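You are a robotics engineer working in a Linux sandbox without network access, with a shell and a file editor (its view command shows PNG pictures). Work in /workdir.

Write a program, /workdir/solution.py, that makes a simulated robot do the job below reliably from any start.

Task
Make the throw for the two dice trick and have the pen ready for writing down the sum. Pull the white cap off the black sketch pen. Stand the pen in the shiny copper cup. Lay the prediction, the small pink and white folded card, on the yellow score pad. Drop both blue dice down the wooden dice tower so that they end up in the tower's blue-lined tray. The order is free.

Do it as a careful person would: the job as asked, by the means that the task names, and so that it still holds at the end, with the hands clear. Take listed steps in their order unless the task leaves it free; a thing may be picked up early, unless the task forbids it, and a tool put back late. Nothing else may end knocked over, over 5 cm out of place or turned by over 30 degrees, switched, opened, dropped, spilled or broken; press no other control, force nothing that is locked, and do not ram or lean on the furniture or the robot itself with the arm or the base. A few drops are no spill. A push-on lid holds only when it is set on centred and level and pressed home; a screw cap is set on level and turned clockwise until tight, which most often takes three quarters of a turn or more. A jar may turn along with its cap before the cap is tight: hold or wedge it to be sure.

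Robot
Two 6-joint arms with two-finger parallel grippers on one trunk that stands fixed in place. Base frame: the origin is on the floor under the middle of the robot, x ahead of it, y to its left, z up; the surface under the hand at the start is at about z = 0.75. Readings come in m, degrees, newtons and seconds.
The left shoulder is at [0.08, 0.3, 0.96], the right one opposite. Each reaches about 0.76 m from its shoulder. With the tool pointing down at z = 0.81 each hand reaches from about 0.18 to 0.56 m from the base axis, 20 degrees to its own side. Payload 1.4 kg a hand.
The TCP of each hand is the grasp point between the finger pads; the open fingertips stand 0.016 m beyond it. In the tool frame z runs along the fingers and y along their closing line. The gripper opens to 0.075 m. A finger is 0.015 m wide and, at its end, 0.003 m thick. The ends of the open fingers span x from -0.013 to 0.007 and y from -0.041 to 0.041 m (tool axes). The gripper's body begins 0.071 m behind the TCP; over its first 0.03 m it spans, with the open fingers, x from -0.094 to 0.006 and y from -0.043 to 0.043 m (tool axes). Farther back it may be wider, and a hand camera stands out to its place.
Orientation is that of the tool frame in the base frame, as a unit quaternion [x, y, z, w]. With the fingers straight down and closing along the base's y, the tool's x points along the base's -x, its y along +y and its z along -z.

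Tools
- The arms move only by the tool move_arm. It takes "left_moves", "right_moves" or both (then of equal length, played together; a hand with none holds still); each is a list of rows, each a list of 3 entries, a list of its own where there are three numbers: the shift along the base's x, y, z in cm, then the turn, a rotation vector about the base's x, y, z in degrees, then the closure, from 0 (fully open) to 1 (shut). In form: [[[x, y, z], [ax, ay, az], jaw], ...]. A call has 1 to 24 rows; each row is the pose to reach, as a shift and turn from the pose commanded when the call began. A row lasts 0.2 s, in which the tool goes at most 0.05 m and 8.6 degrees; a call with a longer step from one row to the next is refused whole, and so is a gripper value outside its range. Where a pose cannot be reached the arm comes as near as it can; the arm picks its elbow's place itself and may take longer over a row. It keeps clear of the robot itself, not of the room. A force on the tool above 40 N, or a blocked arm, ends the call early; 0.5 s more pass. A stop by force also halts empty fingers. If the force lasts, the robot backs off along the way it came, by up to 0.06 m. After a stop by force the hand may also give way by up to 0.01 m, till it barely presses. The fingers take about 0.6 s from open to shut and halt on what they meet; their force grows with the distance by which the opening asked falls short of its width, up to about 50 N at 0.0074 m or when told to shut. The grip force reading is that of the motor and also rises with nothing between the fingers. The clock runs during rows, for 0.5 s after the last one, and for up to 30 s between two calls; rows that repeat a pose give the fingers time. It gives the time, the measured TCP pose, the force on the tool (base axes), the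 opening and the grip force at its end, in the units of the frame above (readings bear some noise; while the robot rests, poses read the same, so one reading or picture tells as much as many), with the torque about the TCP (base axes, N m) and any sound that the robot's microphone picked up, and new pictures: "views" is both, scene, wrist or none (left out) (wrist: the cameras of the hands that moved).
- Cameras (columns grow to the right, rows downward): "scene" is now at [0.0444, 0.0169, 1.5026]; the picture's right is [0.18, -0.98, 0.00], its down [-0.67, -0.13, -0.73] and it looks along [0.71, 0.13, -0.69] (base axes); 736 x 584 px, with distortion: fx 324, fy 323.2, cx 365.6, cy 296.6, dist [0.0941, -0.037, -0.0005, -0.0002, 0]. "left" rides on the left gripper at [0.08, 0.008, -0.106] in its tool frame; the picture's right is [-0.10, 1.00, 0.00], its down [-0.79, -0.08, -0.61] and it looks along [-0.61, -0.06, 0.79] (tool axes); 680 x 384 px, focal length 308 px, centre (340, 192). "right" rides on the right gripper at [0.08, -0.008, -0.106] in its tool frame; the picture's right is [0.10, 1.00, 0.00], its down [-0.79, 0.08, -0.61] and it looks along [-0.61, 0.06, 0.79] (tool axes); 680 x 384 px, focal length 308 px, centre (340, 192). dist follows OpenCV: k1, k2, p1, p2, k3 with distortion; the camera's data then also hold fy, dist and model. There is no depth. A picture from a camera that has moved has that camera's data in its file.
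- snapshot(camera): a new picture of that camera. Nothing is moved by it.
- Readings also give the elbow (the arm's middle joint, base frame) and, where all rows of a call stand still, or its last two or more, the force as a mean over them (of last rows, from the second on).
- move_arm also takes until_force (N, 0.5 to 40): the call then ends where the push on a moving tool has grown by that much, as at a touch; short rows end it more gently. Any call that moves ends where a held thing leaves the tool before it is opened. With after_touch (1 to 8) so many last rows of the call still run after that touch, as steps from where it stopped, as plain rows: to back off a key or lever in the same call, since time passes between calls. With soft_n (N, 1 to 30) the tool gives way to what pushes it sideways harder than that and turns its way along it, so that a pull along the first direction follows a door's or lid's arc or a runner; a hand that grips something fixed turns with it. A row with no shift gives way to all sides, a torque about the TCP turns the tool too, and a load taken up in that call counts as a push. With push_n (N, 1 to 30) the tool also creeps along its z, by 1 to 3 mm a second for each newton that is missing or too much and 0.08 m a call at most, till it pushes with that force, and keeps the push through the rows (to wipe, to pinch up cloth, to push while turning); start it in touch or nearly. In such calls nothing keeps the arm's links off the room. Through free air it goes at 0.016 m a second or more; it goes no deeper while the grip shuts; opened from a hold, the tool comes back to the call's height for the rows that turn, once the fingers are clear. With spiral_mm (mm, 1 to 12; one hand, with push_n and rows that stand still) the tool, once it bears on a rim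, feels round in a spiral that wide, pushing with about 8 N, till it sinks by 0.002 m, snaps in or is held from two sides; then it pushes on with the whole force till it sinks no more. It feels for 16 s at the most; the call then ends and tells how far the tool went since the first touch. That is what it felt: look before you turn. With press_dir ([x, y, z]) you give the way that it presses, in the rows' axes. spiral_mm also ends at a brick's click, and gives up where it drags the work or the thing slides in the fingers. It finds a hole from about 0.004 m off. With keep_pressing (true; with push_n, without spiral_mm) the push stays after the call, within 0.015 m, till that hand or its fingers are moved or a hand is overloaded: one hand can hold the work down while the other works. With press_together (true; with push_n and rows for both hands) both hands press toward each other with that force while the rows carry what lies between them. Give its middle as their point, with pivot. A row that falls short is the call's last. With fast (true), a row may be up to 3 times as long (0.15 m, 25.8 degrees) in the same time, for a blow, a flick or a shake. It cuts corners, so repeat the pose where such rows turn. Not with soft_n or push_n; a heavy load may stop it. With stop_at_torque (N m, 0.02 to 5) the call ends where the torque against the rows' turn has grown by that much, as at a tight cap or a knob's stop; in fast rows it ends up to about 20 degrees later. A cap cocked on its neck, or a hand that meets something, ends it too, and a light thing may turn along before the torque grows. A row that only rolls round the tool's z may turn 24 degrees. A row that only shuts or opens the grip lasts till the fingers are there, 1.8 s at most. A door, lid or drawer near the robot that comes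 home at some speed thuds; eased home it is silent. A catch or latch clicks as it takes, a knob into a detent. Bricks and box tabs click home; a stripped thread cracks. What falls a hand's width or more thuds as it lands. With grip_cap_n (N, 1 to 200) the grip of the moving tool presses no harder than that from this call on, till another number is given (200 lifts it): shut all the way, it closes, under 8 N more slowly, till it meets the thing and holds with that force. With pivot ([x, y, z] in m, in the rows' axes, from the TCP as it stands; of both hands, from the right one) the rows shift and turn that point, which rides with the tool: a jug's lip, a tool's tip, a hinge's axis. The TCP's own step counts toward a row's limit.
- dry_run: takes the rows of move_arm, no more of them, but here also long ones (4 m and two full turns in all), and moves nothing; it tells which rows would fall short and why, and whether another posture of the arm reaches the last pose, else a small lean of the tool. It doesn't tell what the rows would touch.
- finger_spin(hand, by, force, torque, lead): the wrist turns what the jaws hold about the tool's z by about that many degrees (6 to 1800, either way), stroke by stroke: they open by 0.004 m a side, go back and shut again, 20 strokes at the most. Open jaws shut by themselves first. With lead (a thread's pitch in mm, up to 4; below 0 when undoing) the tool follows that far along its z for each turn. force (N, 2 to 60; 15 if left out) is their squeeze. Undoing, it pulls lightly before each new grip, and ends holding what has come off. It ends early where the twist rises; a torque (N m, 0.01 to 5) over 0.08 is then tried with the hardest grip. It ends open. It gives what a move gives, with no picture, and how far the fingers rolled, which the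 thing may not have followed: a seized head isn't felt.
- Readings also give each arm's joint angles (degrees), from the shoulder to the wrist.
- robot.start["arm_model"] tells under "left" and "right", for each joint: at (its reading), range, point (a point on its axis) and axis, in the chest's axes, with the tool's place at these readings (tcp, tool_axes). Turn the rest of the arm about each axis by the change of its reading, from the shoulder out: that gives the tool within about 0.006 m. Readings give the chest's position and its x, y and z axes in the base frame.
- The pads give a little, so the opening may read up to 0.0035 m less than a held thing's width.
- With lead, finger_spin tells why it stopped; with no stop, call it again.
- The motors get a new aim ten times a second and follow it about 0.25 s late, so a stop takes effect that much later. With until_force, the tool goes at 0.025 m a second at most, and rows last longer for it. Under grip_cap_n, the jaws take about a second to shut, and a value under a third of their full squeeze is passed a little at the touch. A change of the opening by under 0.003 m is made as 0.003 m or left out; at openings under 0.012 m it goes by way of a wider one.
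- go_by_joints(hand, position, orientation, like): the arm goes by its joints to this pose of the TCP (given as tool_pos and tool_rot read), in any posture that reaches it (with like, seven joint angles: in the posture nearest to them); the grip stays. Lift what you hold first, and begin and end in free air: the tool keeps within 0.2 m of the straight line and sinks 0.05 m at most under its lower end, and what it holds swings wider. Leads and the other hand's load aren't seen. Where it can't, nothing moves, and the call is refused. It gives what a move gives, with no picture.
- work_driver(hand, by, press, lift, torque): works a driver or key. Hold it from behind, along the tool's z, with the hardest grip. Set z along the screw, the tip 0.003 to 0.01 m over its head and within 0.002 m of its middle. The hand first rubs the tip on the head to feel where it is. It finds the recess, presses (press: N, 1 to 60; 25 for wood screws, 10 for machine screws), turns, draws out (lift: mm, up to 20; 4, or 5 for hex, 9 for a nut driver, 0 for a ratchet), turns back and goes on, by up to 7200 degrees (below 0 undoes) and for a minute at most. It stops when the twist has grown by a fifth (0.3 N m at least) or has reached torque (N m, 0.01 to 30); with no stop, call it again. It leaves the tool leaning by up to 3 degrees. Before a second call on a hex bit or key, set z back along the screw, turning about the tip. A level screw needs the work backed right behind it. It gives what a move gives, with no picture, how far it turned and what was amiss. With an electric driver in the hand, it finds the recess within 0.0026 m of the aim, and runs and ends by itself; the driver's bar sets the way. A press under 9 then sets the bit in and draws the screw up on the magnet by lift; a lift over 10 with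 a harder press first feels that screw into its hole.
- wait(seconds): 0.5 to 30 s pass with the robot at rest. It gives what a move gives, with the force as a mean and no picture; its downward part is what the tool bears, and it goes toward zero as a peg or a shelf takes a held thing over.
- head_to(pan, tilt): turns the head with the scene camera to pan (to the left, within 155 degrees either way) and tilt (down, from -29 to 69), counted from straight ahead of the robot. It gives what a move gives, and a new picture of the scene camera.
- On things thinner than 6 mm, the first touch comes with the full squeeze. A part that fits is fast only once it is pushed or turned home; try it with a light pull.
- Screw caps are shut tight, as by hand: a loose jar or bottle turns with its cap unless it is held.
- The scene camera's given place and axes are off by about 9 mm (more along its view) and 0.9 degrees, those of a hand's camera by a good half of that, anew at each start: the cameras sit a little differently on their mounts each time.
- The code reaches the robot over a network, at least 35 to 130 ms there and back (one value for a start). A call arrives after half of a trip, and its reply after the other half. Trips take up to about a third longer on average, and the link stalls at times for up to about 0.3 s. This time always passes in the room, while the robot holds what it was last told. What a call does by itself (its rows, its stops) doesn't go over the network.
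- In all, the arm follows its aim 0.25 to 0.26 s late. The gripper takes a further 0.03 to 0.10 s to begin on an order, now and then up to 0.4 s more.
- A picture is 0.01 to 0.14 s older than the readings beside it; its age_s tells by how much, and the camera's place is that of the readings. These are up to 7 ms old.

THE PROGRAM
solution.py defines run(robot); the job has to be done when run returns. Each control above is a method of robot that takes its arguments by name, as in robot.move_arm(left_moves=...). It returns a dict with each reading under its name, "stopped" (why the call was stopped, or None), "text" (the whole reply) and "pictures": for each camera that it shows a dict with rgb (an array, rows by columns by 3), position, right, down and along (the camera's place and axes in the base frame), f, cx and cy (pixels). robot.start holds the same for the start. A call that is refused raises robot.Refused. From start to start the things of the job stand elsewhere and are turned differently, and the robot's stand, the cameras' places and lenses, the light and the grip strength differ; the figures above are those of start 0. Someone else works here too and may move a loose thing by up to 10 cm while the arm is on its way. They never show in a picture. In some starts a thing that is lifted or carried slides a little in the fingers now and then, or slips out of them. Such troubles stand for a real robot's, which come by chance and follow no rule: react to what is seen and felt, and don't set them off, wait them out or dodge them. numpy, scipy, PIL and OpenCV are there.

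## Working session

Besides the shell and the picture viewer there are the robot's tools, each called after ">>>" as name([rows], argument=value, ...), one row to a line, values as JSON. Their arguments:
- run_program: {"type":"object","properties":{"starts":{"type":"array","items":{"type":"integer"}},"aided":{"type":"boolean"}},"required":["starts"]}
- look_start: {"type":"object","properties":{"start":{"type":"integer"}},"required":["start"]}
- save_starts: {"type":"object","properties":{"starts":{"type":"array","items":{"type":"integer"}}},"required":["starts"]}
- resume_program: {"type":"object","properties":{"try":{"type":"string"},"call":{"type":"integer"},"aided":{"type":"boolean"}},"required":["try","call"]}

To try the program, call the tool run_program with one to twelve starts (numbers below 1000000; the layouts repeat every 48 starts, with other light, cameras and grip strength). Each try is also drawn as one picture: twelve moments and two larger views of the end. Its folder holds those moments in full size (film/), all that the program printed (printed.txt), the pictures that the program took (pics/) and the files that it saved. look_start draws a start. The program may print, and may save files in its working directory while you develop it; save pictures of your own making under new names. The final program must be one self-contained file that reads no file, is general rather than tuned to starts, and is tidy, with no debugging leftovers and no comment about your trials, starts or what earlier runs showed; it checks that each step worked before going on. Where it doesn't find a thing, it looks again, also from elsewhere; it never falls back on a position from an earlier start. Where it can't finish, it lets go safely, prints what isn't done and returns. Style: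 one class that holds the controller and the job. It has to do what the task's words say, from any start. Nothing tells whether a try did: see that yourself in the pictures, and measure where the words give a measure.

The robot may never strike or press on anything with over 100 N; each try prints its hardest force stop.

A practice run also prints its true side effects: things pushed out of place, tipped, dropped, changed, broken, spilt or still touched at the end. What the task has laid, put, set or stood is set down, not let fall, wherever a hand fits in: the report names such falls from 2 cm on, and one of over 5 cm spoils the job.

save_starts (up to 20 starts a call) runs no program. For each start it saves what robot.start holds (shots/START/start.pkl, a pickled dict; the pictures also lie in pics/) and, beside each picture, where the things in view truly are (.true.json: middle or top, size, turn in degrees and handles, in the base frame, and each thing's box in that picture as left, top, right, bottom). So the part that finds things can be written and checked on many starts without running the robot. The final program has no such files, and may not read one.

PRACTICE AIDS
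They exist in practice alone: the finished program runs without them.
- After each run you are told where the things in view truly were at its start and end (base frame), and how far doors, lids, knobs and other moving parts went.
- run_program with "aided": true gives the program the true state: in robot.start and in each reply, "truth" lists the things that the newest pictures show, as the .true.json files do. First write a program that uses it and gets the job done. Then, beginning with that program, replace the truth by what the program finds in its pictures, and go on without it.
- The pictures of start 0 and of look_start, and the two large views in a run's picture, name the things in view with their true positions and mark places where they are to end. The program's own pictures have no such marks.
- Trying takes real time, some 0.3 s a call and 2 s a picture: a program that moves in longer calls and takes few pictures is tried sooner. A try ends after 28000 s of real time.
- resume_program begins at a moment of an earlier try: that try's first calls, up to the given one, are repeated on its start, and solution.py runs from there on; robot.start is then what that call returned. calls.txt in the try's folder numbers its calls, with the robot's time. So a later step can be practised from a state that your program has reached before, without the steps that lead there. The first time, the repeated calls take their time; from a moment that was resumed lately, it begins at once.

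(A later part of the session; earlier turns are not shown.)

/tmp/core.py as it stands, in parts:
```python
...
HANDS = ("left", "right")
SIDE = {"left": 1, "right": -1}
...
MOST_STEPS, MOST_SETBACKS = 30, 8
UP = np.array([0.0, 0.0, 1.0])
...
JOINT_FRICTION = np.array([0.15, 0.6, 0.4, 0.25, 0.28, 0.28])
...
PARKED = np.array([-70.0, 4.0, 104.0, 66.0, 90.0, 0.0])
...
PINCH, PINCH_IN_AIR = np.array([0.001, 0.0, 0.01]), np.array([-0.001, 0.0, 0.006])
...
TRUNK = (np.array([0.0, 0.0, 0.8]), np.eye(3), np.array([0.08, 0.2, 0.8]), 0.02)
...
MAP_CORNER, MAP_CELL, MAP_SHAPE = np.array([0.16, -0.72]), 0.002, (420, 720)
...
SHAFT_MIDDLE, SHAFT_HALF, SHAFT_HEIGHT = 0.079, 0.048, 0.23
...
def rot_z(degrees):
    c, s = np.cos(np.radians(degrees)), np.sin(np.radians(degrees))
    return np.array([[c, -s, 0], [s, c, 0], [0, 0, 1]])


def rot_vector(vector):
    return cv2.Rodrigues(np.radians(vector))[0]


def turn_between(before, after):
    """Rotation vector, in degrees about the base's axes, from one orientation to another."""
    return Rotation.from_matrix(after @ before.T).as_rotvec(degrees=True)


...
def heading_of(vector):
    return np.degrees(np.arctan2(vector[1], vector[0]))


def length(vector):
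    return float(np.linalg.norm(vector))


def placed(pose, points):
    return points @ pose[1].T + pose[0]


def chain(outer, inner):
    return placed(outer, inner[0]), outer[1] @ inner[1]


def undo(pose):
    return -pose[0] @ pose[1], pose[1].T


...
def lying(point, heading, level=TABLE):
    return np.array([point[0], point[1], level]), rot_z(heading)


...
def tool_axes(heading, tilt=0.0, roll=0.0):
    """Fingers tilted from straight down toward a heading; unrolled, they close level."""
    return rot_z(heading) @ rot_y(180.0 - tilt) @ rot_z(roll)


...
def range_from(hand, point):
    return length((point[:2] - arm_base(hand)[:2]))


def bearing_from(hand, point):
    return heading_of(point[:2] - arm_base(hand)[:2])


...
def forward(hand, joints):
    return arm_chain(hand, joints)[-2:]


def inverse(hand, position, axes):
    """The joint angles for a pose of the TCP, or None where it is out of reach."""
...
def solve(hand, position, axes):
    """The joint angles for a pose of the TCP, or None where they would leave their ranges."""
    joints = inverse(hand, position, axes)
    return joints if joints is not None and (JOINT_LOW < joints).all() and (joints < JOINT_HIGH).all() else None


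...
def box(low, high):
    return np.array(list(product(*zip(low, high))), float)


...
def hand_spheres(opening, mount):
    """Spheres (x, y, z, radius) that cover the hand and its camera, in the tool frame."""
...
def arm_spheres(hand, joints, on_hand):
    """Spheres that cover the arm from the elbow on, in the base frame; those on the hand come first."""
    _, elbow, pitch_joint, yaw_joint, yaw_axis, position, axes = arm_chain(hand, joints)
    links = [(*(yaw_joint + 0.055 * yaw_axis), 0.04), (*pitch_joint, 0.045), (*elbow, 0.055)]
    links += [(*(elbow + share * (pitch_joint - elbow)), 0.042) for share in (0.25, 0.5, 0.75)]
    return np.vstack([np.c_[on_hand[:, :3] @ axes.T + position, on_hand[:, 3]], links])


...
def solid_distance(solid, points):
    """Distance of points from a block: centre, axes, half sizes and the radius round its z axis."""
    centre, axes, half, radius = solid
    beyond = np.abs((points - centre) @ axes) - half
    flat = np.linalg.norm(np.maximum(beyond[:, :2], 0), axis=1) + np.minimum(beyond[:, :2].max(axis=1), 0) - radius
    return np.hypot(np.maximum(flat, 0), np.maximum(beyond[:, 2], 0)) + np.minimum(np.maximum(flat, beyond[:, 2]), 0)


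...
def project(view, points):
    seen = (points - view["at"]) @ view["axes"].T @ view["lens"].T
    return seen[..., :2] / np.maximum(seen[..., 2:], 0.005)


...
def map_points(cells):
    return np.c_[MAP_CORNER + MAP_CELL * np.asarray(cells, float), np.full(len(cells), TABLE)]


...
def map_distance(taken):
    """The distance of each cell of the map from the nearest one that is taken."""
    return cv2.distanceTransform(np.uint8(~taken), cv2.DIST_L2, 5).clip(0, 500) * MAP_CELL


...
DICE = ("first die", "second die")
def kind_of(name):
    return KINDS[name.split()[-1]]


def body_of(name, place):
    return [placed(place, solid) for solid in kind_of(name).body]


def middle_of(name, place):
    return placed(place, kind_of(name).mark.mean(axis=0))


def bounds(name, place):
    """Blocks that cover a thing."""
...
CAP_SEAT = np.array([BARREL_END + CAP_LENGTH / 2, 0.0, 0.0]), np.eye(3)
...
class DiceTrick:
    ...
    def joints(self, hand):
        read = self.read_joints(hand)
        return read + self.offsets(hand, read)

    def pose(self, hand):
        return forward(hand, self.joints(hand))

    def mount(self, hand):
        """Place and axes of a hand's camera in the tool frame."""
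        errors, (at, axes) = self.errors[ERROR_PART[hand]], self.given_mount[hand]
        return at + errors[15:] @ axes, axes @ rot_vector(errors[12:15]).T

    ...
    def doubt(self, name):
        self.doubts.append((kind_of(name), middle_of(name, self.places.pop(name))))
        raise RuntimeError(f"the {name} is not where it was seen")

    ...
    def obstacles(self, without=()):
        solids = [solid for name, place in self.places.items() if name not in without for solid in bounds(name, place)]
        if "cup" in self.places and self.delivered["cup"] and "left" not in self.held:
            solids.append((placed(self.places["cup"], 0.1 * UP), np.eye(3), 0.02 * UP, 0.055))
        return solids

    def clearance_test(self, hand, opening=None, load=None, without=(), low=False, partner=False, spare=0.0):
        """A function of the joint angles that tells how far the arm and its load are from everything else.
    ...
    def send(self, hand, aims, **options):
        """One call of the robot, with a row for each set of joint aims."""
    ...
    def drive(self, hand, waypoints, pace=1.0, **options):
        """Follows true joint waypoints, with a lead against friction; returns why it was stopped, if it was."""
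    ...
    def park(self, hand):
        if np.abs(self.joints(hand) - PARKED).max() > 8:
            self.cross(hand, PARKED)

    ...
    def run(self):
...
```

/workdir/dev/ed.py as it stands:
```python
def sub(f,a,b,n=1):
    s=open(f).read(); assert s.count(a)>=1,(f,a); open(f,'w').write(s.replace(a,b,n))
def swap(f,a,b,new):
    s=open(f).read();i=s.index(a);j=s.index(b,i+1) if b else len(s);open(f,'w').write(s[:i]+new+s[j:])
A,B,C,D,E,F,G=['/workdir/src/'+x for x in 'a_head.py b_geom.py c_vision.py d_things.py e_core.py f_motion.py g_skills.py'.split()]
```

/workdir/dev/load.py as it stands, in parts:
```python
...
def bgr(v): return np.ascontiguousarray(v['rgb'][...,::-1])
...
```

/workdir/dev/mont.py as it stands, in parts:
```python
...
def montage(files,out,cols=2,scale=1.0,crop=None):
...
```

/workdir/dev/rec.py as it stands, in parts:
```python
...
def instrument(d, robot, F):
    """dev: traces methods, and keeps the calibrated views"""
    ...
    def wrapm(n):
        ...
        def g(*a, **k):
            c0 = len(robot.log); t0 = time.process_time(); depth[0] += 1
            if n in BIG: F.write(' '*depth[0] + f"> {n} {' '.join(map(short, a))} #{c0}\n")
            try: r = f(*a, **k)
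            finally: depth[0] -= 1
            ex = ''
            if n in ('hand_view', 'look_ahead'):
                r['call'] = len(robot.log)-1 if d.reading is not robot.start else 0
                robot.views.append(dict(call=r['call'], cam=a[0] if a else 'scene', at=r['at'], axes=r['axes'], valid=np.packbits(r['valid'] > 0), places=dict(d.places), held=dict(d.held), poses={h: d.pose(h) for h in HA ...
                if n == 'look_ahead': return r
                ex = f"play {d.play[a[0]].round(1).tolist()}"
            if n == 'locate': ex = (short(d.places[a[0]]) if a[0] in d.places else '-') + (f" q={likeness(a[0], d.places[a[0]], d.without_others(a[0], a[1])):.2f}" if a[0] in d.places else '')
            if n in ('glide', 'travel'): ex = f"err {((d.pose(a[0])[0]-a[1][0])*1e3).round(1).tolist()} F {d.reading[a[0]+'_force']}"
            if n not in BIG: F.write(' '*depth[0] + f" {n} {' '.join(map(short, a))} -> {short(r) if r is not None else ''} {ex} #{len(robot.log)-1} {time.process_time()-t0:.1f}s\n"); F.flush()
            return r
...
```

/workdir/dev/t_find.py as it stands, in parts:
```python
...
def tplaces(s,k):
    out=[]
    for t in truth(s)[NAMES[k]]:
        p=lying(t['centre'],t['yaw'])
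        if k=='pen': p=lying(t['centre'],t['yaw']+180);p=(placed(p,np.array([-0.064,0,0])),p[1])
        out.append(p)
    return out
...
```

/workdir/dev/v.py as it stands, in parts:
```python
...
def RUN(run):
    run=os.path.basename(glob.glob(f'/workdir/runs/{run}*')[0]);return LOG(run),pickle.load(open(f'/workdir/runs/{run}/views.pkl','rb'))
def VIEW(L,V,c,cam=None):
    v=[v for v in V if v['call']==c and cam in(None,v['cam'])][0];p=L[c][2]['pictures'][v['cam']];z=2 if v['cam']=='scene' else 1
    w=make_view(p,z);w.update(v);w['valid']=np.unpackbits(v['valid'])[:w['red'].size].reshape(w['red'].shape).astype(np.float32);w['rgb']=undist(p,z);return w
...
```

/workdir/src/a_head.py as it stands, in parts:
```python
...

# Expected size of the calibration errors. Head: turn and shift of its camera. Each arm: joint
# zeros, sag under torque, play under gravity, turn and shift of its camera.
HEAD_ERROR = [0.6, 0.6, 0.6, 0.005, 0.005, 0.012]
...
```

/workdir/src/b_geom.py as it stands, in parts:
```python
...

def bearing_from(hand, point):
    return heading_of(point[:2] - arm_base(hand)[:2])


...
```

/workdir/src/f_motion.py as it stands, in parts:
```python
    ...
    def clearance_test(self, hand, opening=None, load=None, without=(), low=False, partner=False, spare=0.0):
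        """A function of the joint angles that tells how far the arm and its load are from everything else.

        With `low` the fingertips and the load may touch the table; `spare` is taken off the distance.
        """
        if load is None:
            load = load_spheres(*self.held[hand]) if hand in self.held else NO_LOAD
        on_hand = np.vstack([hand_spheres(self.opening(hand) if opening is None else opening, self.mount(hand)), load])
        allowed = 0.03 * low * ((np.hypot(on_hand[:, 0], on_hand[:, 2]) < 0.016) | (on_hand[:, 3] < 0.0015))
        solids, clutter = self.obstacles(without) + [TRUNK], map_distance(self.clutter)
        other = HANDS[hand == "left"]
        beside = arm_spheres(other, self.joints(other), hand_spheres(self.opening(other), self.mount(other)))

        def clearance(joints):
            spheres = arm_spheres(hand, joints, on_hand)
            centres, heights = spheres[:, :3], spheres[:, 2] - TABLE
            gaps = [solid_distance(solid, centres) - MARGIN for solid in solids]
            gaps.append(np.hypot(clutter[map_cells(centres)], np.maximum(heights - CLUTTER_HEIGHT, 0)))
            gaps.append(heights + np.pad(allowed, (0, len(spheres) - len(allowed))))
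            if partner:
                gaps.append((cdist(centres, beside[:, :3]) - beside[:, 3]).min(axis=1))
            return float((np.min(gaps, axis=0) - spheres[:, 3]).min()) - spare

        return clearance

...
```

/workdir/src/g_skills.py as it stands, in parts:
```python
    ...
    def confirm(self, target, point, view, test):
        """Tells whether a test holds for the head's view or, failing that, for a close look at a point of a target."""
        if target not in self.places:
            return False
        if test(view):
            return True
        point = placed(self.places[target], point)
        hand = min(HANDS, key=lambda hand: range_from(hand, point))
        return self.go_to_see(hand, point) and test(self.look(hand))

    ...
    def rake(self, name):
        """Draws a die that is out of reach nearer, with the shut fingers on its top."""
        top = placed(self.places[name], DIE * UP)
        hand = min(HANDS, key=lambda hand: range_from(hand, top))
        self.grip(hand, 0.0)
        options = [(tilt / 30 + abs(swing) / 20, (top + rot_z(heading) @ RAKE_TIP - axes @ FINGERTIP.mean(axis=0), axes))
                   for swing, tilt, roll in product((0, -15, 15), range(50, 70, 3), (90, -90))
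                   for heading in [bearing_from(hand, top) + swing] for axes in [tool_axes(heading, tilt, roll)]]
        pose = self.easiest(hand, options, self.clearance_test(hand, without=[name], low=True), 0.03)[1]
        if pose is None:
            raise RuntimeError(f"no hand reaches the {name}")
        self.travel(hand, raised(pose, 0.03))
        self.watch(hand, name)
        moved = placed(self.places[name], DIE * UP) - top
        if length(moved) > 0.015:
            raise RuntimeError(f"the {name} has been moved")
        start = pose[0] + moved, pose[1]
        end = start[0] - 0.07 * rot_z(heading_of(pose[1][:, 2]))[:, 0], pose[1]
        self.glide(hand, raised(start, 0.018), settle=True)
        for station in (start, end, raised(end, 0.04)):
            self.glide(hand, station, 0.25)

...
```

>>> run_program(starts=[0,13,18,52], aided=true)

```text
start 0: the program ran to its end; ended at 51 s after 15 calls; force stops 0; side effects: none; picture: runs/017_start0/film.png
truly, at the start (base frame, m): black sketch pen middle [0.445, 0.144, 0.755], turned -85.0 degrees; copper cup top [0.396, 0.354, 0.754], turned -2.0 degrees; folded card middle [0.582, 0.338, 0.75], turned 8.0 degrees; score pad middle [0.733, 0.208, 0.754], turned -98.0 degrees; blue die middle [0.531, 0.08, 0.759], turned -82.0 degrees; dice tower middle [0.635, -0.199, 0.865], turned -105.0 degrees; blue die middle [0.721, 0.028, 0.759], turned 0.0 degrees; conjuring cup middle [0.396, 0.354, 0.79], turned -2.0 degrees; pen cap middle [0.44, 0.201, 0.755], turned -85.0 degrees; folded card leaf middle [0.583, 0.331, 0.764], turned to 0.3 degrees (shut -50.0, open 120.0); paper drawer middle [0.529, -0.5, 0.643], slid to 0.0 (shut 0.0, open 0.3); dice drawer middle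 [0.529, 0.6, 0.643], slid to 0.0 (shut 0.0, open 0.3)
truly, at the end (base frame, m): black sketch pen middle [0.445, 0.144, 0.755], turned -85.0 degrees; copper cup top [0.396, 0.354, 0.754], turned -2.0 degrees; folded card middle [0.582, 0.338, 0.75], turned 8.0 degrees; score pad middle [0.733, 0.208, 0.754], turned -98.0 degrees; blue die middle [0.531, 0.08, 0.759], turned -82.0 degrees; dice tower middle [0.635, -0.199, 0.865], turned -105.0 degrees; blue die middle [0.721, 0.028, 0.759], turned 0.0 degrees; conjuring cup middle [0.396, 0.354, 0.79], turned -2.0 degrees; dice tray middle [0.445, 0.785, 0.769], turned -88.0 degrees
truly, parts that move: folded card leaf turns from -50 (shut) to 120 (open) degrees: 0.3 at the start, 0.3 to 0.3 on the way, 0.3 at the end; paper drawer slides from 0 (shut) to 300 (open) mm: 0 at the start, 0 to 0 on the way, 0 at the end; dice drawer slides from 0 (shut) to 300 (open) mm: 0 at the start, 0 to 0 on the way, 0 at the end; card box tongue turns from 0 (shut) to 95 (open) degrees: -7 at the start, -7 to -7 on the way, -7 at the end; card box flap turns from 0 (shut) to 90 (open) degrees: 37 at the start, 37 to 37 on the way, 37 at the end
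^^^^^^^
  File "solution.py", line 967, in need
    missing, hand = [name for name in names if name not in self.places], HANDS[spot[1] < 0]
                                                                         ~~~~~^^^^^^^^^^^^^
TypeError: tuple indices must be integers or slices, not numpy.bool

start 13: the program ran to its end; ended at 58 s after 17 calls; force stops 0; side effects: none; picture: runs/017_start13/film.png
truly, at the start (base frame, m): black sketch pen middle [0.445, 0.044, 0.755], turned -85.0 degrees; copper cup top [0.359, 0.101, 0.754], turned -54.0 degrees; score pad middle [0.659, 0.034, 0.754], turned 6.0 degrees; blue die middle [0.599, -0.084, 0.759], turned 133.0 degrees; dice tower middle [0.615, -0.374, 0.865], turned -155.0 degrees; blue die middle [0.761, -0.121, 0.759], turned -137.0 degrees; conjuring cup middle [0.359, 0.101, 0.79], turned -54.0 degrees; pen cap middle [0.44, 0.101, 0.755], turned -85.0 degrees; folded card leaf middle [0.564, 0.168, 0.764], turned to 0.3 degrees (shut -50.0, open 120.0); dice drawer middle [0.529, 0.5, 0.643], slid to 0.0 (shut 0.0, open 0.3); white die middle [0.635, 0.595, 0.758], turned -40.0 degrees; paper drawer middle [0.529, -0.6, 0.643], slid to 0.0 (shut 0.0, open 0.3); dice tray middle [0.445, 0.685, 0.769], turned -88.0 degrees; white die middle [0.6, 0.65, 0.758], turned -78.0 degrees
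truly, at the end (base frame, m): black sketch pen middle [0.445, 0.044, 0.755], turned -85.0 degrees; copper cup top [0.359, 0.101, 0.754], turned -54.0 degrees; folded card middle [0.571, 0.172, 0.75], turned -60.0 degrees; score pad middle [0.659, 0.034, 0.754], turned 6.0 degrees; blue die middle [0.599, -0.084, 0.759], turned 133.0 degrees; dice tower middle [0.615, -0.374, 0.865], turned -155.0 degrees; blue die middle [0.761, -0.121, 0.759], turned -137.0 degrees; dice tray middle [0.445, 0.685, 0.769], turned -88.0 degrees
truly, parts that move: folded card leaf turns from -50 (shut) to 120 (open) degrees: 0.3 at the start, 0.3 to 0.3 on the way, 0.3 at the end; dice drawer slides from 0 (shut) to 300 (open) mm: 0 at the start, 0 to 0 on the way, 0 at the end; paper drawer slides from 0 (shut) to 300 (open) mm: 0 at the start, 0 to 0 on the way, 0 at the end; card box tongue turns from 0 (shut) to 95 (open) degrees: -7 at the start, -7 to -7 on the way, -7 at the end; card box flap turns from 0 (shut) to 90 (open) degrees: 37 at the start, 37 to 37 on the way, 37 at the end
^^^^^^^
  File "solution.py", line 967, in need
    missing, hand = [name for name in names if name not in self.places], HANDS[spot[1] < 0]
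                                                                         ~~~~~^^^^^^^^^^^^^
TypeError: tuple indices must be integers or slices, not numpy.bool

start 18: the program ran to its end; ended at 50 s after 15 calls; force stops 0; side effects: none; picture: runs/017_start18/film.png
truly, at the start (base frame, m): black sketch pen middle [0.445, 0.094, 0.755], turned -85.0 degrees; folded card middle [0.569, 0.329, 0.75], turned -149.0 degrees; score pad middle [0.609, 0.18, 0.754], turned -149.0 degrees; blue die middle [0.5, 0.002, 0.759], turned 143.0 degrees; dice tower middle [0.609, -0.184, 0.865], turned -78.0 degrees; blue die middle [0.711, -0.037, 0.759], turned 153.0 degrees; conjuring cup middle [0.415, 0.241, 0.79], turned 13.0 degrees; pen cap middle [0.44, 0.151, 0.755], turned -85.0 degrees; folded card leaf middle [0.566, 0.336, 0.764], turned to 0.3 degrees (shut -50.0, open 120.0); paper drawer middle [0.529, -0.55, 0.643], slid to 0.0 (shut 0.0, open 0.3); dice drawer middle [0.529, 0.55, 0.643], slid to 0.0 (shut 0.0, open 0.3); white die middle [0.635, 0.645, 0.758], turned -40.0 degrees
truly, at the end (base frame, m): black sketch pen middle [0.445, 0.094, 0.755], turned -85.0 degrees; folded card middle [0.569, 0.329, 0.75], turned -149.0 degrees; score pad middle [0.609, 0.18, 0.754], turned -149.0 degrees; blue die middle [0.5, 0.002, 0.759], turned 143.0 degrees; dice tower middle [0.609, -0.184, 0.865], turned -78.0 degrees; blue die middle [0.711, -0.037, 0.759], turned 153.0 degrees; dice tray middle [0.445, 0.735, 0.769], turned -88.0 degrees; conjuring cup middle [0.415, 0.241, 0.79], turned 13.0 degrees
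truly, parts that move: folded card leaf turns from -50 (shut) to 120 (open) degrees: 0.3 at the start, 0.3 to 0.3 on the way, 0.3 at the end; paper drawer slides from 0 (shut) to 300 (open) mm: 0 at the start, 0 to 0 on the way, 0 at the end; dice drawer slides from 0 (shut) to 300 (open) mm: 0 at the start, 0 to 0 on the way, 0 at the end
^^^^^^^
  File "solution.py", line 967, in need
    missing, hand = [name for name in names if name not in self.places], HANDS[spot[1] < 0]
                                                                         ~~~~~^^^^^^^^^^^^^
TypeError: tuple indices must be integers or slices, not numpy.bool

start 52: the program ran to its end; ended at 53 s after 16 calls; force stops 0; side effects: none; picture: runs/017_start52/film.png
truly, at the start (base frame, m): black sketch pen middle [0.345, 0.144, 0.755], turned -85.0 degrees; copper cup top [0.365, 0.37, 0.754], turned -45.0 degrees; folded card middle [0.444, 0.37, 0.75], turned 93.0 degrees; score pad middle [0.63, 0.17, 0.754], turned -108.0 degrees; blue die middle [0.494, -0.049, 0.759], turned -162.0 degrees; dice tower middle [0.566, -0.239, 0.865], turned -38.0 degrees; blue die middle [0.514, 0.031, 0.759], turned 93.0 degrees; conjuring cup middle [0.365, 0.37, 0.79], turned -45.0 degrees; folded card leaf middle [0.451, 0.371, 0.764], turned to 0.3 degrees (shut -50.0, open 120.0); pen cap middle [0.34, 0.201, 0.755], turned -85.0 degrees; paper drawer middle [0.429, -0.5, 0.643], slid to 0.0 (shut 0.0, open 0.3); card box tongue middle [0.794, -0.186, 0.769], turned to -7.0 degrees (shut 0.0, open 95.0); card box flap middle [0.793, -0.185, 0.758], turned to 37.0 degrees (shut 0.0, open 90.0)
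truly, at the end (base frame, m): black sketch pen middle [0.345, 0.144, 0.755], turned -85.0 degrees; copper cup top [0.365, 0.37, 0.754], turned -45.0 degrees; folded card middle [0.444, 0.37, 0.75], turned 93.0 degrees; score pad middle [0.63, 0.17, 0.754], turned -108.0 degrees; blue die middle [0.494, -0.049, 0.759], turned -162.0 degrees; dice tower middle [0.566, -0.239, 0.865], turned -38.0 degrees; blue die middle [0.514, 0.031, 0.759], turned 93.0 degrees; conjuring cup middle [0.365, 0.37, 0.79], turned -45.0 degrees; dice tray middle [0.345, 0.785, 0.769], turned -88.0 degrees; folded card leaf middle [0.451, 0.371, 0.764], turned to 0.3 degrees (shut -50.0, open 120.0); coin middle [0.46, -0.75, 0.751], turned -90.0 degrees; paper drawer middle [0.429, -0.5, 0.643], slid to 0.0 (shut 0.0, open 0.3); dice drawer middle [0.429, 0.6, 0.643], slid to 0.0 (shut 0.0, open 0.3); coin middle [0.485, -0.722, 0.751], turned -10.0 degrees; coin middle [0.472, -0.782, 0.751], turned -50.0 degrees; white die middle [0.5, 0.75, 0.758], turned -78.0 degrees
truly, parts that move: folded card leaf turns from -50 (shut) to 120 (open) degrees: 0.3 at the start, 0.3 to 0.3 on the way, 0.3 at the end; paper drawer slides from 0 (shut) to 300 (open) mm: 0 at the start, 0 to 0 on the way, 0 at the end; card box tongue turns from 0 (shut) to 95 (open) degrees: -7 at the start, -7 to -7 on the way, -7 at the end; card box flap turns from 0 (shut) to 90 (open) degrees: 37 at the start, 37 to 37 on the way, 37 at the end; dice drawer slides from 0 (shut) to 300 (open) mm: 0 at the start, 0 to 0 on the way, 0 at the end; card box right tab turns from 90 (shut) to 95 (open) degrees: 80 at the start, 80 to 80 on the way, 80 at the end
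^^^^^^^
  File "solution.py", line 967, in need
    missing, hand = [name for name in names if name not in self.places], HANDS[spot[1] < 0]
                                                                         ~~~~~^^^^^^^^^^^^^
TypeError: tuple indices must be integers or slices, not numpy.bool
```

```bash
cd /workdir; python3 - <<'E'
exec(open('/workdir/dev/ed.py').read())
sub(E,"HANDS[spot[1] < 0]","nearer_hand(spot)")
sub(B,"def bearing_from(","def nearer_hand(point):\n    return min(HANDS, key=lambda hand: range_from(hand, point))\n\n\ndef bearing_from(")
sub(G,"hand = min(HANDS, key=lambda hand: range_from(hand, point))","hand = nearer_hand(point)")
sub(G,"hand = min(HANDS, key=lambda hand: range_from(hand, top))","hand = nearer_hand(top)")
E
cat > dev/mock.py <<'E'
"""usage: mock.py seed0 seed1 [mode] ; kinematic mock with stubbed vision. mode: m=moves, s=slips, v=verbose"""
exec(open('/workdir/dev/t_find.py').read().split("if __name__")[0])
exec(open('/workdir/dev/rec.py').read())
import io,contextlib
START=pickle.load(open('/workdir/shots/1/start.pkl','rb'))
WID={'die':.017,'card':.008,'pen':.0067,'barrel':.0067,'cap':.0086}
class Mock:
    class Refused(Exception): pass
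    def __init__(s,layout,rng,mode):
        s.start=START;s.rng=rng;s.mode=mode;s.t=0;s.log=[0];s.hits=Counter();s.notes=[]
        s.q={h:np.delete(np.array(START[h+'_joint angles'],float),2) for h in HANDS};s.cmd={h:forward(h,s.q[h]) for h in HANDS}
        s.w={h:.075 for h in HANDS};s.P={k:tplaces(layout,k)[0] for k in('tower','cup','pad','pen','card')}
        s.P['a die'],s.P['b die']=tplaces(layout,'die');s.H={};s.got=Counter();s.moves=2*('m' in mode);s.slips=1*('s' in mode)
    def reading(s,stopped=None):
        r={'stopped':stopped,'pictures':START['pictures'],'time':s.t};s.log.append(0)
        for h in HANDS: r[h+'_joint angles']=np.insert(s.q[h],2,0);r[h+'_width']=s.w[h];r[h+'_force']=0
        return r
    def wait(s,seconds): s.t+=seconds;return s.reading()
    def land(s,h):
        n,g=s.H.pop(h);p=chain(forward(h,s.q[h]),undo(g))
        if any(m==n for m,_ in s.H.values()): return
        m=middle_of(n,p);k=n.split()[-1]
        if k=='die' and m[2]>.98 and abs(placed(undo(s.P['tower']),m)[:2]-[0,SHAFT_MIDDLE]).max()<.035: s.got['tower']+=1
        elif k=='card' and length((m-s.P['pad'][0])[:2])<.04: s.got['pad']+=1
        elif k=='barrel' and p[1][2,0]>.8 and length((m-s.P['cup'][0])[:2])<.03: s.got['cup']+=1
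        else:
            if p[0][2]>.77: s.notes.append(f'fall {n} {p[0][2]-.75:.2f}')
            hd=heading_of(p[1][:,0]);q=lying(m-rot_z(hd)@kind_of(n).mark.mean(0),hd);s.P[n]=q
            if p[0][2]>.79: s.displace(n,.03,.1)
    def displace(s,n,a,b):
        for _ in range(200):
            old=s.P[n];m=middle_of(n,old)+s.rng.uniform(a,b)*rot_z(s.rng.uniform(0,360))[:,0];hd=heading_of(old[1][:,0])+s.rng.uniform(-35,35)
            q=lying(m-rot_z(hd)@kind_of(n).mark.mean(0),hd);pts=np.vstack(body_of(n,q)+[middle_of(n,q)[None]])
            if .3<m[0] and range_from(nearer_hand(m),m)<.72 and abs(m[1])<.47 and all(solid_distance(so,pts).min()>.015 for o in s.P if o!=n for so in bounds(o,s.P[o])):
                s.P[n]=q;s.notes.append(f'moved {n} {m[:2].round(2)}');return
    def move_arm(s,left_moves=None,right_moves=None,views=None):
        h='left' if left_moves else 'right';rows=left_moves or right_moves;p0,a0=s.cmd[h];assert 0<len(rows)<=24
        prev=s.cmd[h];s.t+=.5
        for sh,tu,j in rows:
            c=(p0+np.array(sh)/100,rot_vector(np.array(tu,float))@a0);s.t+=.2
            if length(c[0]-prev[0])>.05 or length(turn_between(prev[1],c[1]))>8.6: raise s.Refused('step')
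            prev=s.cmd[h]=c;aim=inverse(h,*c)
            if aim is None: s.hits['unreach']+=1;continue
            before=forward(h,s.q[h]);s.q[h]=np.clip(s.q[h],aim-JOINT_FRICTION,aim+JOINT_FRICTION);pose=forward(h,s.q[h])
            tip=placed(pose,PINCH);want=.075*(1-j)
            if want>.02 and h in s.H: s.land(h)
            if j==1 and s.w[h]>.02:
                held={n:chain(forward(o,s.q[o]),undo(g)) for o,(n,g) in s.H.items()}
                for n,p in {**s.P,**held}.items():
                    if n.split()[-1] in WID and min(solid_distance(so,tip[None])[0] for so in bounds(n,p))<.006:
                        s.P.pop(n,None);g=chain(undo(p),pose)
                        if n=='pen' and n in held: s.H['right']=('barrel',s.H['right'][1]);n,g='cap',chain(undo(CAP_SEAT),g)
                        s.H[h]=(n,g);break
            s.w[h]=WID[s.H[h][0].split()[-1]] if h in s.H else want
            sp=arm_spheres(h,s.q[h],hand_spheres(s.w[h],s.d.mount(h)));o=HANDS[h=='left']
            for n,p in list(s.P.items()):
                gap=min((solid_distance(so,sp[:,:3])-sp[:,3]).min() for so in bounds(n,p))
                if n.endswith('die') and j==1 and h not in s.H and gap<.001: s.P[n]=(p[0]+(pose[0]-before[0])*[1,1,0],p[1])
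                elif gap<-.002 and not(n=='card' and s.w[h]>.02): s.hits[n]+=1
                if s.moves and n!='tower' and length(tip-middle_of(n,p))<.09 and pose[0][2]<before[0][2]-.003 and s.rng.random()<.05 and length((tip-middle_of(n,p))[:2])<.06: s.moves-=1;s.displace(n,.07,.1)
            so=arm_spheres(o,s.q[o],hand_spheres(s.w[o],s.d.mount(o)))
            if (cdist(sp[:,:3],so[:,:3])-sp[:,3:]-so[:,3]).min()<0: s.hits['partner']+=1
            if (sp[:,2]-sp[:,3]).min()<.742: s.hits['table']+=1
            if s.slips and h in s.H and pose[0][2]>.79 and s.rng.random()<.008: s.slips-=1;s.land(h);s.w[h]=0;return s.reading('left the tool')
        return s.reading()
class Stub(DiceTrick):
    def prepare(s):
        s.robot.d=s
        for h in HANDS: s.drive(h,[solve(h,np.array([0.27,0.3*SIDE[h],0.93]),tool_axes(0)),PARKED])
        s.clutter=np.zeros(MAP_SHAPE,bool);s.room=None
    def look(s,h,calibrate=True): s.send(h,[s.aim[h]]*2);return {}
    def look_ahead(s): return {}
    def truth(s,n):
        P=s.robot.P
        if n in DICE:
            c=[p for k,p in P.items() if k.endswith('die') and not any(o in DICE and o!=n and length(q[0]-p[0])<.012 for o,q in s.places.items())]
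            return min(c,key=lambda p:length(p[0]-s.places[n][0]) if n in s.places else 0,default=None)
        return P.get(n) or (P.get('pen') if n=='barrel' else None)
    def locate(s,n,views,turns=0):
        p=s.truth(n)
        if p is not None: s.places[n]=(p[0]+s.robot.rng.normal(0,.0007,3)*[1,1,0],p[1])
        return p is not None
    def watch(s,h,n,calibrate=True,turns=0):
        s.look(h)
        for o in list(s.places): s.locate(o,0)
        return [{}] if s.locate(n,0) else s.doubt(n)
    def survey(s):
        for h in HANDS: s.park(h)
        s.places={}
        for n in("tower","cup","pad",*DICE,*(["pen"] if s.capped else ["barrel","cap"]),"card"): s.locate(n,0)
        taken=np.zeros(MAP_SHAPE,bool);P=map_points(np.argwhere(~taken))+0.001*UP
        for so in s.obstacles(): taken|=(solid_distance(so,P)<0.002).reshape(MAP_SHAPE)
        taken|=((P[:,0]<.27)|(P[:,0]>.85)|(abs(P[:,1])>.5)).reshape(MAP_SHAPE);s.room=map_distance(taken);return {}
    def count_dice(s,v): return s.robot.got['tower']
    def share_covered(s,v): return s.robot.got['pad']
    def standing_likeness(s,v): return s.robot.got['cup']
    def refit_held(s,*a,**k): pass
def fit_place(n,v,m,h): return 0,M.P.get('pen') or lying(m,0)
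def likeness(*a): return float('pen' in M.P)
if __name__=='__main__':
  mode=(sys.argv+[''])[3]
  for seed in range(int(sys.argv[1]),int(sys.argv[2])):
    M=Mock(seed%20,np.random.default_rng(seed),mode);d=Stub(M);out=io.StringIO()
    if 'v' in mode: instrument(d,M,sys.stdout)
    with contextlib.redirect_stdout(out): d.run()
    ok=[M.got[k] for k in('tower','pad','cup')]==[2,1,1];S=Counter(l[9:] for l in out.getvalue().splitlines() if l.startswith('Setb'))
    if not ok or M.hits or 'q' not in mode: print(seed,'ok' if ok else 'FAIL',f'{M.t:.0f}s',dict(M.hits) or '',dict(S) or '',*M.notes,flush=True)
E
export OMP_NUM_THREADS=1 OPENBLAS_NUM_THREADS=1; time (python3 dev/mock.py 0 10 > /tmp/m1 2>&1 & python3 dev/mock.py 10 20 > /tmp/m2 2>&1; wait); cat /tmp/m1 /tmp/m2 | cut -c1-220
```

```text
0 FAIL 891s  
1 ok 215s  
2 ok 208s  
3 ok 266s  
4 ok 235s  
5 ok 219s  
6 ok 228s  
7 ok 219s  
8 ok 215s  
9 ok 333s  {'the left arm finds no free way': 1}
10 ok 233s  
11 ok 263s  {'the right arm finds no free way': 1}
12 ok 218s {'tower': 1} 
13 FAIL 855s  
14 ok 223s  
15 ok 221s  
16 ok 265s  
17 ok 205s  
18 FAIL 392s  {'no hand reaches the first die': 8, 'the left arm finds no free way': 1}
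19 ok 239s  
real	4m15.022s
user	7m40.866s
sys	0m9.463s
```

```bash
cd /workdir; export OMP_NUM_THREADS=1 OPENBLAS_NUM_THREADS=1; (python3 dev/mock.py 13 14 v | grep -v "locate\|grip" | sed -n 14,45p | cut -c1-150) & (python3 dev/mock.py 9 10 v | grep -v "locate\|grip" | grep -B12 -A12 TROUBLE | cut -c1-150 > /tmp/m2); wait; echo; cat /tmp/m2
```

```text
 > survey  #3
TROUBLE 'int' object is not iterable #2Traceback (most recent call last):
Traceback (most recent call last):
  File "/workdir/dev/mock.py", line 105, in <module>
    with contextlib.redirect_stdout(out): d.run()
                                          ~~~~~^^
  File "<string>", line 1533, in run
  File "<string>", line 60, in attempt
  File "<string>", line 1506, in attempt
  File "<string>", line 58, in g
  File "<string>", line 1521, in advance
  File "<string>", line 41, in g
  File "/workdir/dev/mock.py", line 90, in survey
    for n in("tower","cup","pad",*DICE,*(["pen"] if s.capped else ["barrel","cap"]),"card"): s.locate(n,0)
                                                                                             ~~~~~~~~^^^^^
  File "<string>", line 49, in g
  File "<string>", line 870, in without_others
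TypeError: 'int' object is not iterable
  File "/workdir/dev/mock.py", line 105, in <module>
    with contextlib.redirect_stdout(out): d.run()
                                          ~~~~~^^
  File "<string>", line 1533, in run
  File "<string>", line 60, in attempt
  File "<string>", line 1506, in attempt
  File "<string>", line 58, in g
  File "<string>", line 1521, in advance
  File "<string>", line 41, in g
  File "/workdir/dev/mock.py", line 90, in survey
    for n in("tower","cup","pad",*DICE,*(["pen"] if s.capped else ["barrel","cap"]),"card"): s.locate(n,0)
                                                                                             ~~~~~~~~^^^^^
  File "<string>", line 49, in g
  File "<string>", line 870, in without_others
TypeError: 'int' object is not iterable
```

```bash
cd /workdir; sed -i 's/s.locate(n,0)/s.locate(n,[])/g; s/s.locate(o,0)/s.locate(o,[])/' dev/mock.py; sed -i "s/ + (f\" q={likeness(a\[0\], d.places\[a\[0\]\], d.without_others(a\[0\], a\[1\])):.2f}\" if a\[0\] in d.places else '')/ + (f\" q={likeness(a[0], d.places[a[0]], d.without_others(a[0], a[1])):.2f}\" if a[0] in d.places and a[1] else '')/; s/if n in ('hand_view', 'look_ahead'):/if n in ('hand_view', 'look_ahead') and r:/" dev/rec.py;  export OMP_NUM_THREADS=1 OPENBLAS_NUM_THREADS=1; (python3 dev/mock.py 13 14 v | grep -v "locate\|grip\|look_" | sed -n 14,45p | cut -c1-150) & (python3 dev/mock.py 9 10 v | grep -v "locate\|grip\|look_" | grep -B8 -A8 TROUBLE | cut -c1-150 > /tmp/m2); wait; echo; cat /tmp/m2
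```

```text
  > bring_to right tower  0.02 #14
   travel right [641, -445, 1027]h-14t50 ->  err [-0.0, 0.0, 0.0] F 0 #14 0.1s
   glide right [642, -444, 1027]h-14t50 ->  err [-0.0, 0.0, 0.0] F 0 #16 0.0s
   glide right [642, -444, 1019]h-14t50 ->  err [-0.0, 0.0, 0.0] F 0 #17 0.0s
  glide right [642, -444, 1007]h-14t50 ->  err [-0.0, 0.0, 0.0] F 0 #19 0.0s
 > survey  #22
 > throw_die  #23
  > need tower #23
  > inspect first die #23
   travel right [561, -163, 939]h14t30 ->  err [-0.0, -0.0, 0.0] F 0 #23 0.1s
  plan_pick first die [761, -121, 750]h-137 [100]  ->   #24 0.0s
  > shift first die [100]   #25
   plan_pick first die [376, 0, 750]h0 [100]  -> [right,[0, -4, 18]h90t30]  #24 0.2s
   plan_pick first die [376, 0, 750]h30 [100]  -> [right,[0, -4, 18]h90t30]  #24 0.2s
   plan_pick first die [376, 0, 750]h60 [100]  -> [right,[0, -1, 18]h-90t0]  #24 0.2s
   plan_pick first die [376, 0, 750]h90 [100]  -> [right,[-4, 0, 18]h0t30]  #24 0.2s
   plan_pick first die [376, 0, 750]h120 [100]  -> [right,[-4, 0, 18]h0t30]  #24 0.2s
   plan_pick first die [376, 0, 750]h150 [100]  -> [right,[-1, 0, 18]h-180t0]  #24 0.2s
   plan_pick first die [376, 0, 750]h180 [100]  -> [right,[0, 4, 18]h-90t30]  #24 0.2s
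   plan_pick first die [376, 0, 750]h-150 [100]  -> [right,[0, 4, 18]h-90t30]  #24 0.2s
   plan_pick first die [376, 0, 750]h-120 [100]  -> [right,[0, 1, 18]h90t0]  #24 0.2s
   plan_pick first die [376, 0, 750]h-90 [100]  -> [right,[4, 0, 18]h-180t30]  #24 0.2s
   plan_pick first die [376, 0, 750]h-60 [100]  -> [right,[4, 0, 18]h-180t30]  #24 0.2s
   plan_pick first die [376, 0, 750]h-30 [100]  -> [right,[1, 0, 18]h0t0]  #24 0.2s
   plan_pick first die [761, -121, 750]h-137 [100]  ->   #24 0.0s
  > rake first die #25
   travel right [760, -122, 800]h-76t62 ->  err [-0.0, -0.0, -0.0] F 0 #26 0.1s
   glide right [759, -122, 788]h-76t62 ->  err [-0.0, -0.0, -0.0] F 0 #28 0.0s
   glide right [759, -122, 770]h-76t62 0.25 ->  err [-0.0, 0.0, -0.0] F 0 #29 0.0s
   glide right [691, -139, 770]h-76t62 0.25 ->  err [-0.0, -0.0, -0.0] F 0 #31 0.0s
   glide right [691, -139, 810]h-76t62 0.25 ->  err [-0.0, -0.0, -0.0] F 0 #32 0.0s
 > survey  #33

     glide left [422, 225, 818]h-80t52 ->  err [-0.0, -0.0, -0.0] F 0 #96 0.0s
  > take_from_right barrel [97, 0, 8]h-180t55 #97
   travel left [410, 17, 848]h-90t55 ->  err [-0.0, 0.0, -0.0] F 0 #98 0.0s
   glide left [410, 17, 823]h-90t55 ->  err [-0.0, 0.0, -0.0] F 0 #100 0.0s
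   > close_on left barrel [410, 17, 808]h-90t55 #101
    glide left [410, 17, 808]h-90t55 0.25 ->  err [-0.0, 0.0, -0.0] F 0 #101 0.0s
  glide right [410, -132, 854]h-270t40 ->  err [-0.0, -0.0, -0.0] F 0 #104 0.0s
  > bring_to left cup  0.096 #105
TROUBLE the left arm finds no free way #106
 > clear_up  #107
  glide left [410, 17, 848]h-90t55 ->  err [-0.0, 0.0, -0.0] F 0 #108 0.0s
  > set_down left [720] #109
   travel left [419, 31, 826]h30t55 ->  err [-0.0, 0.0, -0.0] F 0 #110 0.3s
   glide left [419, 31, 791]h30t55 ->  err [-0.0, 0.0, -0.0] F 0 #112 0.0s
   > release left [419, 31, 776]h30t55 #113
    glide left [419, 31, 776]h30t55 0.25 ->  err [-0.0, 0.0, -0.0] F 0 #113 0.0s
    glide left [419, 31, 826]h30t55 ->  err [-0.0, 0.0, -0.0] F 0 #115 0.0s
```

```bash
cd /workdir; sed -i 's/h not in s.H and gap<.001/h not in s.H and gap<.004/' dev/mock.py; cat > /tmp/a.py <<'E'
exec(open('/workdir/dev/mock.py').read().split("if __name__=='__main__':\n  mode")[0])
class S2(Stub):
    def route(s,hand,goal,growth):
        r=Stub.route(s,hand,goal,growth)
        if r is None:
            c=s.clearance_test(hand,partner=True);st=s.joints(hand)
            print(hand,growth,st.round(),goal.round(),'gaps',round(c(st),3),round(c(goal),3),[forward(hand,j)[0].round(2) for j in(st,goal)],file=sys.stderr)
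            for j in (st,goal):
                p,a=forward(hand,j)
                print('  ',[None if (q:=solve(hand,p+rise*UP-back*a[:,2],a)) is None else round(c(q),3) for rise in(.02,.04,.1) for back in(0,.05,.12)],file=sys.stderr)
        return r
for seed in map(int,sys.argv[1:]):
    M=Mock(seed%20,np.random.default_rng(seed),'');d=S2(M);MOST_SETBACKS=2
    with contextlib.redirect_stdout(io.StringIO()): d.run()
E
export OMP_NUM_THREADS=1 OPENBLAS_NUM_THREADS=1; python3 /tmp/a.py 9 2>/tmp/m1 & python3 /tmp/a.py 11 18 2>/tmp/m2; wait; cat /tmp/m1 /tmp/m2
```

```text
left 0.25 [ 26.  35. 113.  -0.  43. -49.] [ 19.  -5. 128.  63. 125. -79.] gaps 0.029 0.022 [array([0.41, 0.02, 0.81]), array([0.3 , 0.36, 0.96])]
   [0.044, 0.039, 0.038, 0.039, 0.032, 0.033, 0.021, 0.02, 0.026]
   [0.022, 0.015, None, 0.022, None, None, None, None, None]
left 0.05 [ 26.  35. 113.  -0.  43. -49.] [ 19.  -5. 128.  63. 125. -79.] gaps 0.029 0.022 [array([0.41, 0.02, 0.81]), array([0.3 , 0.36, 0.96])]
   [0.044, 0.039, 0.038, 0.039, 0.032, 0.033, 0.021, 0.02, 0.026]
   [0.022, 0.015, None, 0.022, None, None, None, None, None]
left 0.25 [ 26.  35. 113.  -0.  43. -49.] [ 19.  -5. 128.  63. 125. -80.] gaps 0.036 0.022 [array([0.41, 0.02, 0.81]), array([0.3 , 0.36, 0.96])]
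   [0.047, 0.039, 0.038, 0.039, 0.032, 0.033, 0.021, 0.02, 0.026]
   [0.022, 0.016, None, 0.022, None, None, None, None, None]
left 0.25 [ 19.  -5. 128.  63. 125. -80.] [-70.   4. 104.  66.  90.   0.] gaps 0.021 0.057 [array([0.3 , 0.36, 0.96]), array([0.15, 0.55, 0.96])]
   [0.022, 0.016, None, 0.022, None, None, None, None, None]
   [0.056, 0.056, None, 0.057, None, None, None, None, None]
right 0.25 [ 37.  28. 114.  14.  57. -51.] [ 25.  24. 101.  35.  54. -58.] gaps 0.016 0.027 [array([ 0.35, -0.  ,  0.81]), array([ 0.41, -0.06,  0.88])]
   [0.009, 0.001, 0.003, 0.003, -0.002, 0.002, -0.007, -0.005, 0.002]
   [0.023, 0.021, 0.026, 0.02, 0.02, 0.027, 0.016, 0.021, None]
right 0.05 [ 37.  28. 114.  14.  57. -51.] [ 25.  24. 101.  35.  54. -58.] gaps 0.016 0.027 [array([ 0.35, -0.  ,  0.81]), array([ 0.41, -0.06,  0.88])]
   [0.009, 0.001, 0.003, 0.003, -0.002, 0.002, -0.007, -0.005, 0.002]
   [0.023, 0.021, 0.026, 0.02, 0.02, 0.027, 0.016, 0.021, None]
right 0.25 [ 37.  23. 111.  22.  57. -51.] [ 22.  28. 116.   3.  67. -30.] gaps 0.003 0.043 [array([ 0.35, -0.  ,  0.85]), array([ 0.45, -0.09,  0.81])]
   [-0.001, -0.003, 0.002, -0.005, -0.005, 0.002, -0.009, -0.005, 0.003]
   [0.035, 0.018, 0.013, 0.028, 0.015, 0.013, 0.016, 0.01, 0.014]
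left 0.25 [  12.   57.   67.   66.   39. -103.] [ 14.  15. 140.  -2.  44. -54.] gaps 0.036 0.023 [array([0.48, 0.11, 0.81]), array([0.35, 0.13, 0.82])]
   [0.052, 0.066, None, 0.063, None, None, 0.09, None, None]
   [0.016, 0.018, 0.023, 0.014, 0.018, 0.022, 0.017, 0.021, 0.021]
left 0.25 [ 14.  15. 140.  -2.  44. -54.] [ 24.  48.  76.  52.  35. -84.] gaps 0.023 0.042 [array([0.35, 0.13, 0.82]), array([0.44, 0.01, 0.85])]
   [0.016, 0.018, 0.023, 0.014, 0.018, 0.022, 0.017, 0.021, 0.021]
   [0.038, 0.071, None, 0.034, 0.068, None, 0.036, None, None]
```

```bash
cd /workdir; cat > /tmp/a.py <<'E'
exec(open('/workdir/dev/v.py').read().split("if __name__")[0])
L,V=RUN('016_start1');ims=[]
cs=[v['call'] for v in V if 220<v['call']<250];print([(v['call'],v['cam']) for v in V if 220<v['call']<250])
for c in (205,226,230,245):
    w=VIEW(L,V,c);im=bgr(w)
    for x0,x1,z0,z1 in((-.1,.155,.86,.9),):
        P=box((x0,-.37,z0),(x1,.37,z1))
        for i in range(8):
            for b in(1,2,4):
                if not i&b:
                    pts=np.linspace(P[i],P[i|b],60);pts=pts[(pts-w['at'])@w['axes'][2]>.03]
                    if len(pts):cv2.polylines(im,[project(w,pts).astype(np.int32)],False,(0,255,0),1)
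    ims.append(cv2.resize(im,(680,384)) if c!=205 else cv2.resize(im[330:],(680,384)))
montage(ims,'view/a.png',2)
E
python3 /tmp/a.py
```

```text
[(221, 'scene'), (226, 'right'), (230, 'left'), (231, 'scene'), (237, 'left'), (245, 'left'), (246, 'scene')]
```

View /workdir/view/a.png

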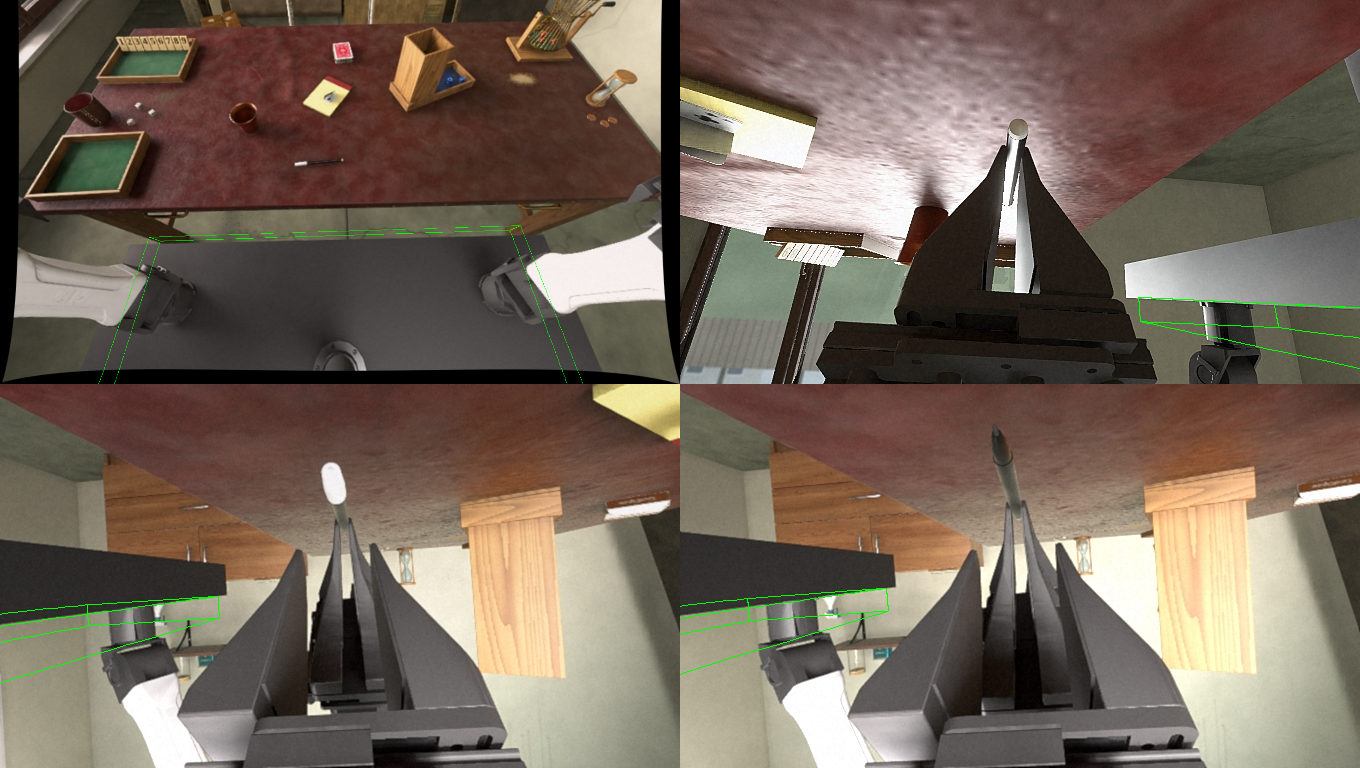

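```bash
cd /workdir; python3 - <<'E'
exec(open('/workdir/dev/ed.py').read())
swap(A,"TRUNK = ","\n# Expected",'''TRUNK = [(np.array([0.0, 0.0, 0.8]), np.eye(3), np.array([0.155, 0.44, 0.065]), 0.0),
         (np.array([0.0, 0.0, 1.2]), np.eye(3), 0.4 * UP, 0.08)]
''')
sub(F,"+ [TRUNK]","+ TRUNK")
E
export OMP_NUM_THREADS=1 OPENBLAS_NUM_THREADS=1; time ( (for s in 0 9 11; do python3 dev/mock.py $s $((s+1)); done) > /tmp/m1 2>&1 & (for s in 12 13 18; do python3 dev/mock.py $s $((s+1)); done) > /tmp/m2 2>&1; wait); cat /tmp/m1 /tmp/m2 | cut -c1-220
```

```text
0 ok 300s  
9 ok 222s  
11 ok 221s  
12 ok 217s {'tower': 1} 
13 ok 236s  
18 FAIL 336s  {'no hand reaches the first die': 8}
real	0m35.156s
user	0m55.574s
sys	0m1.938s
```

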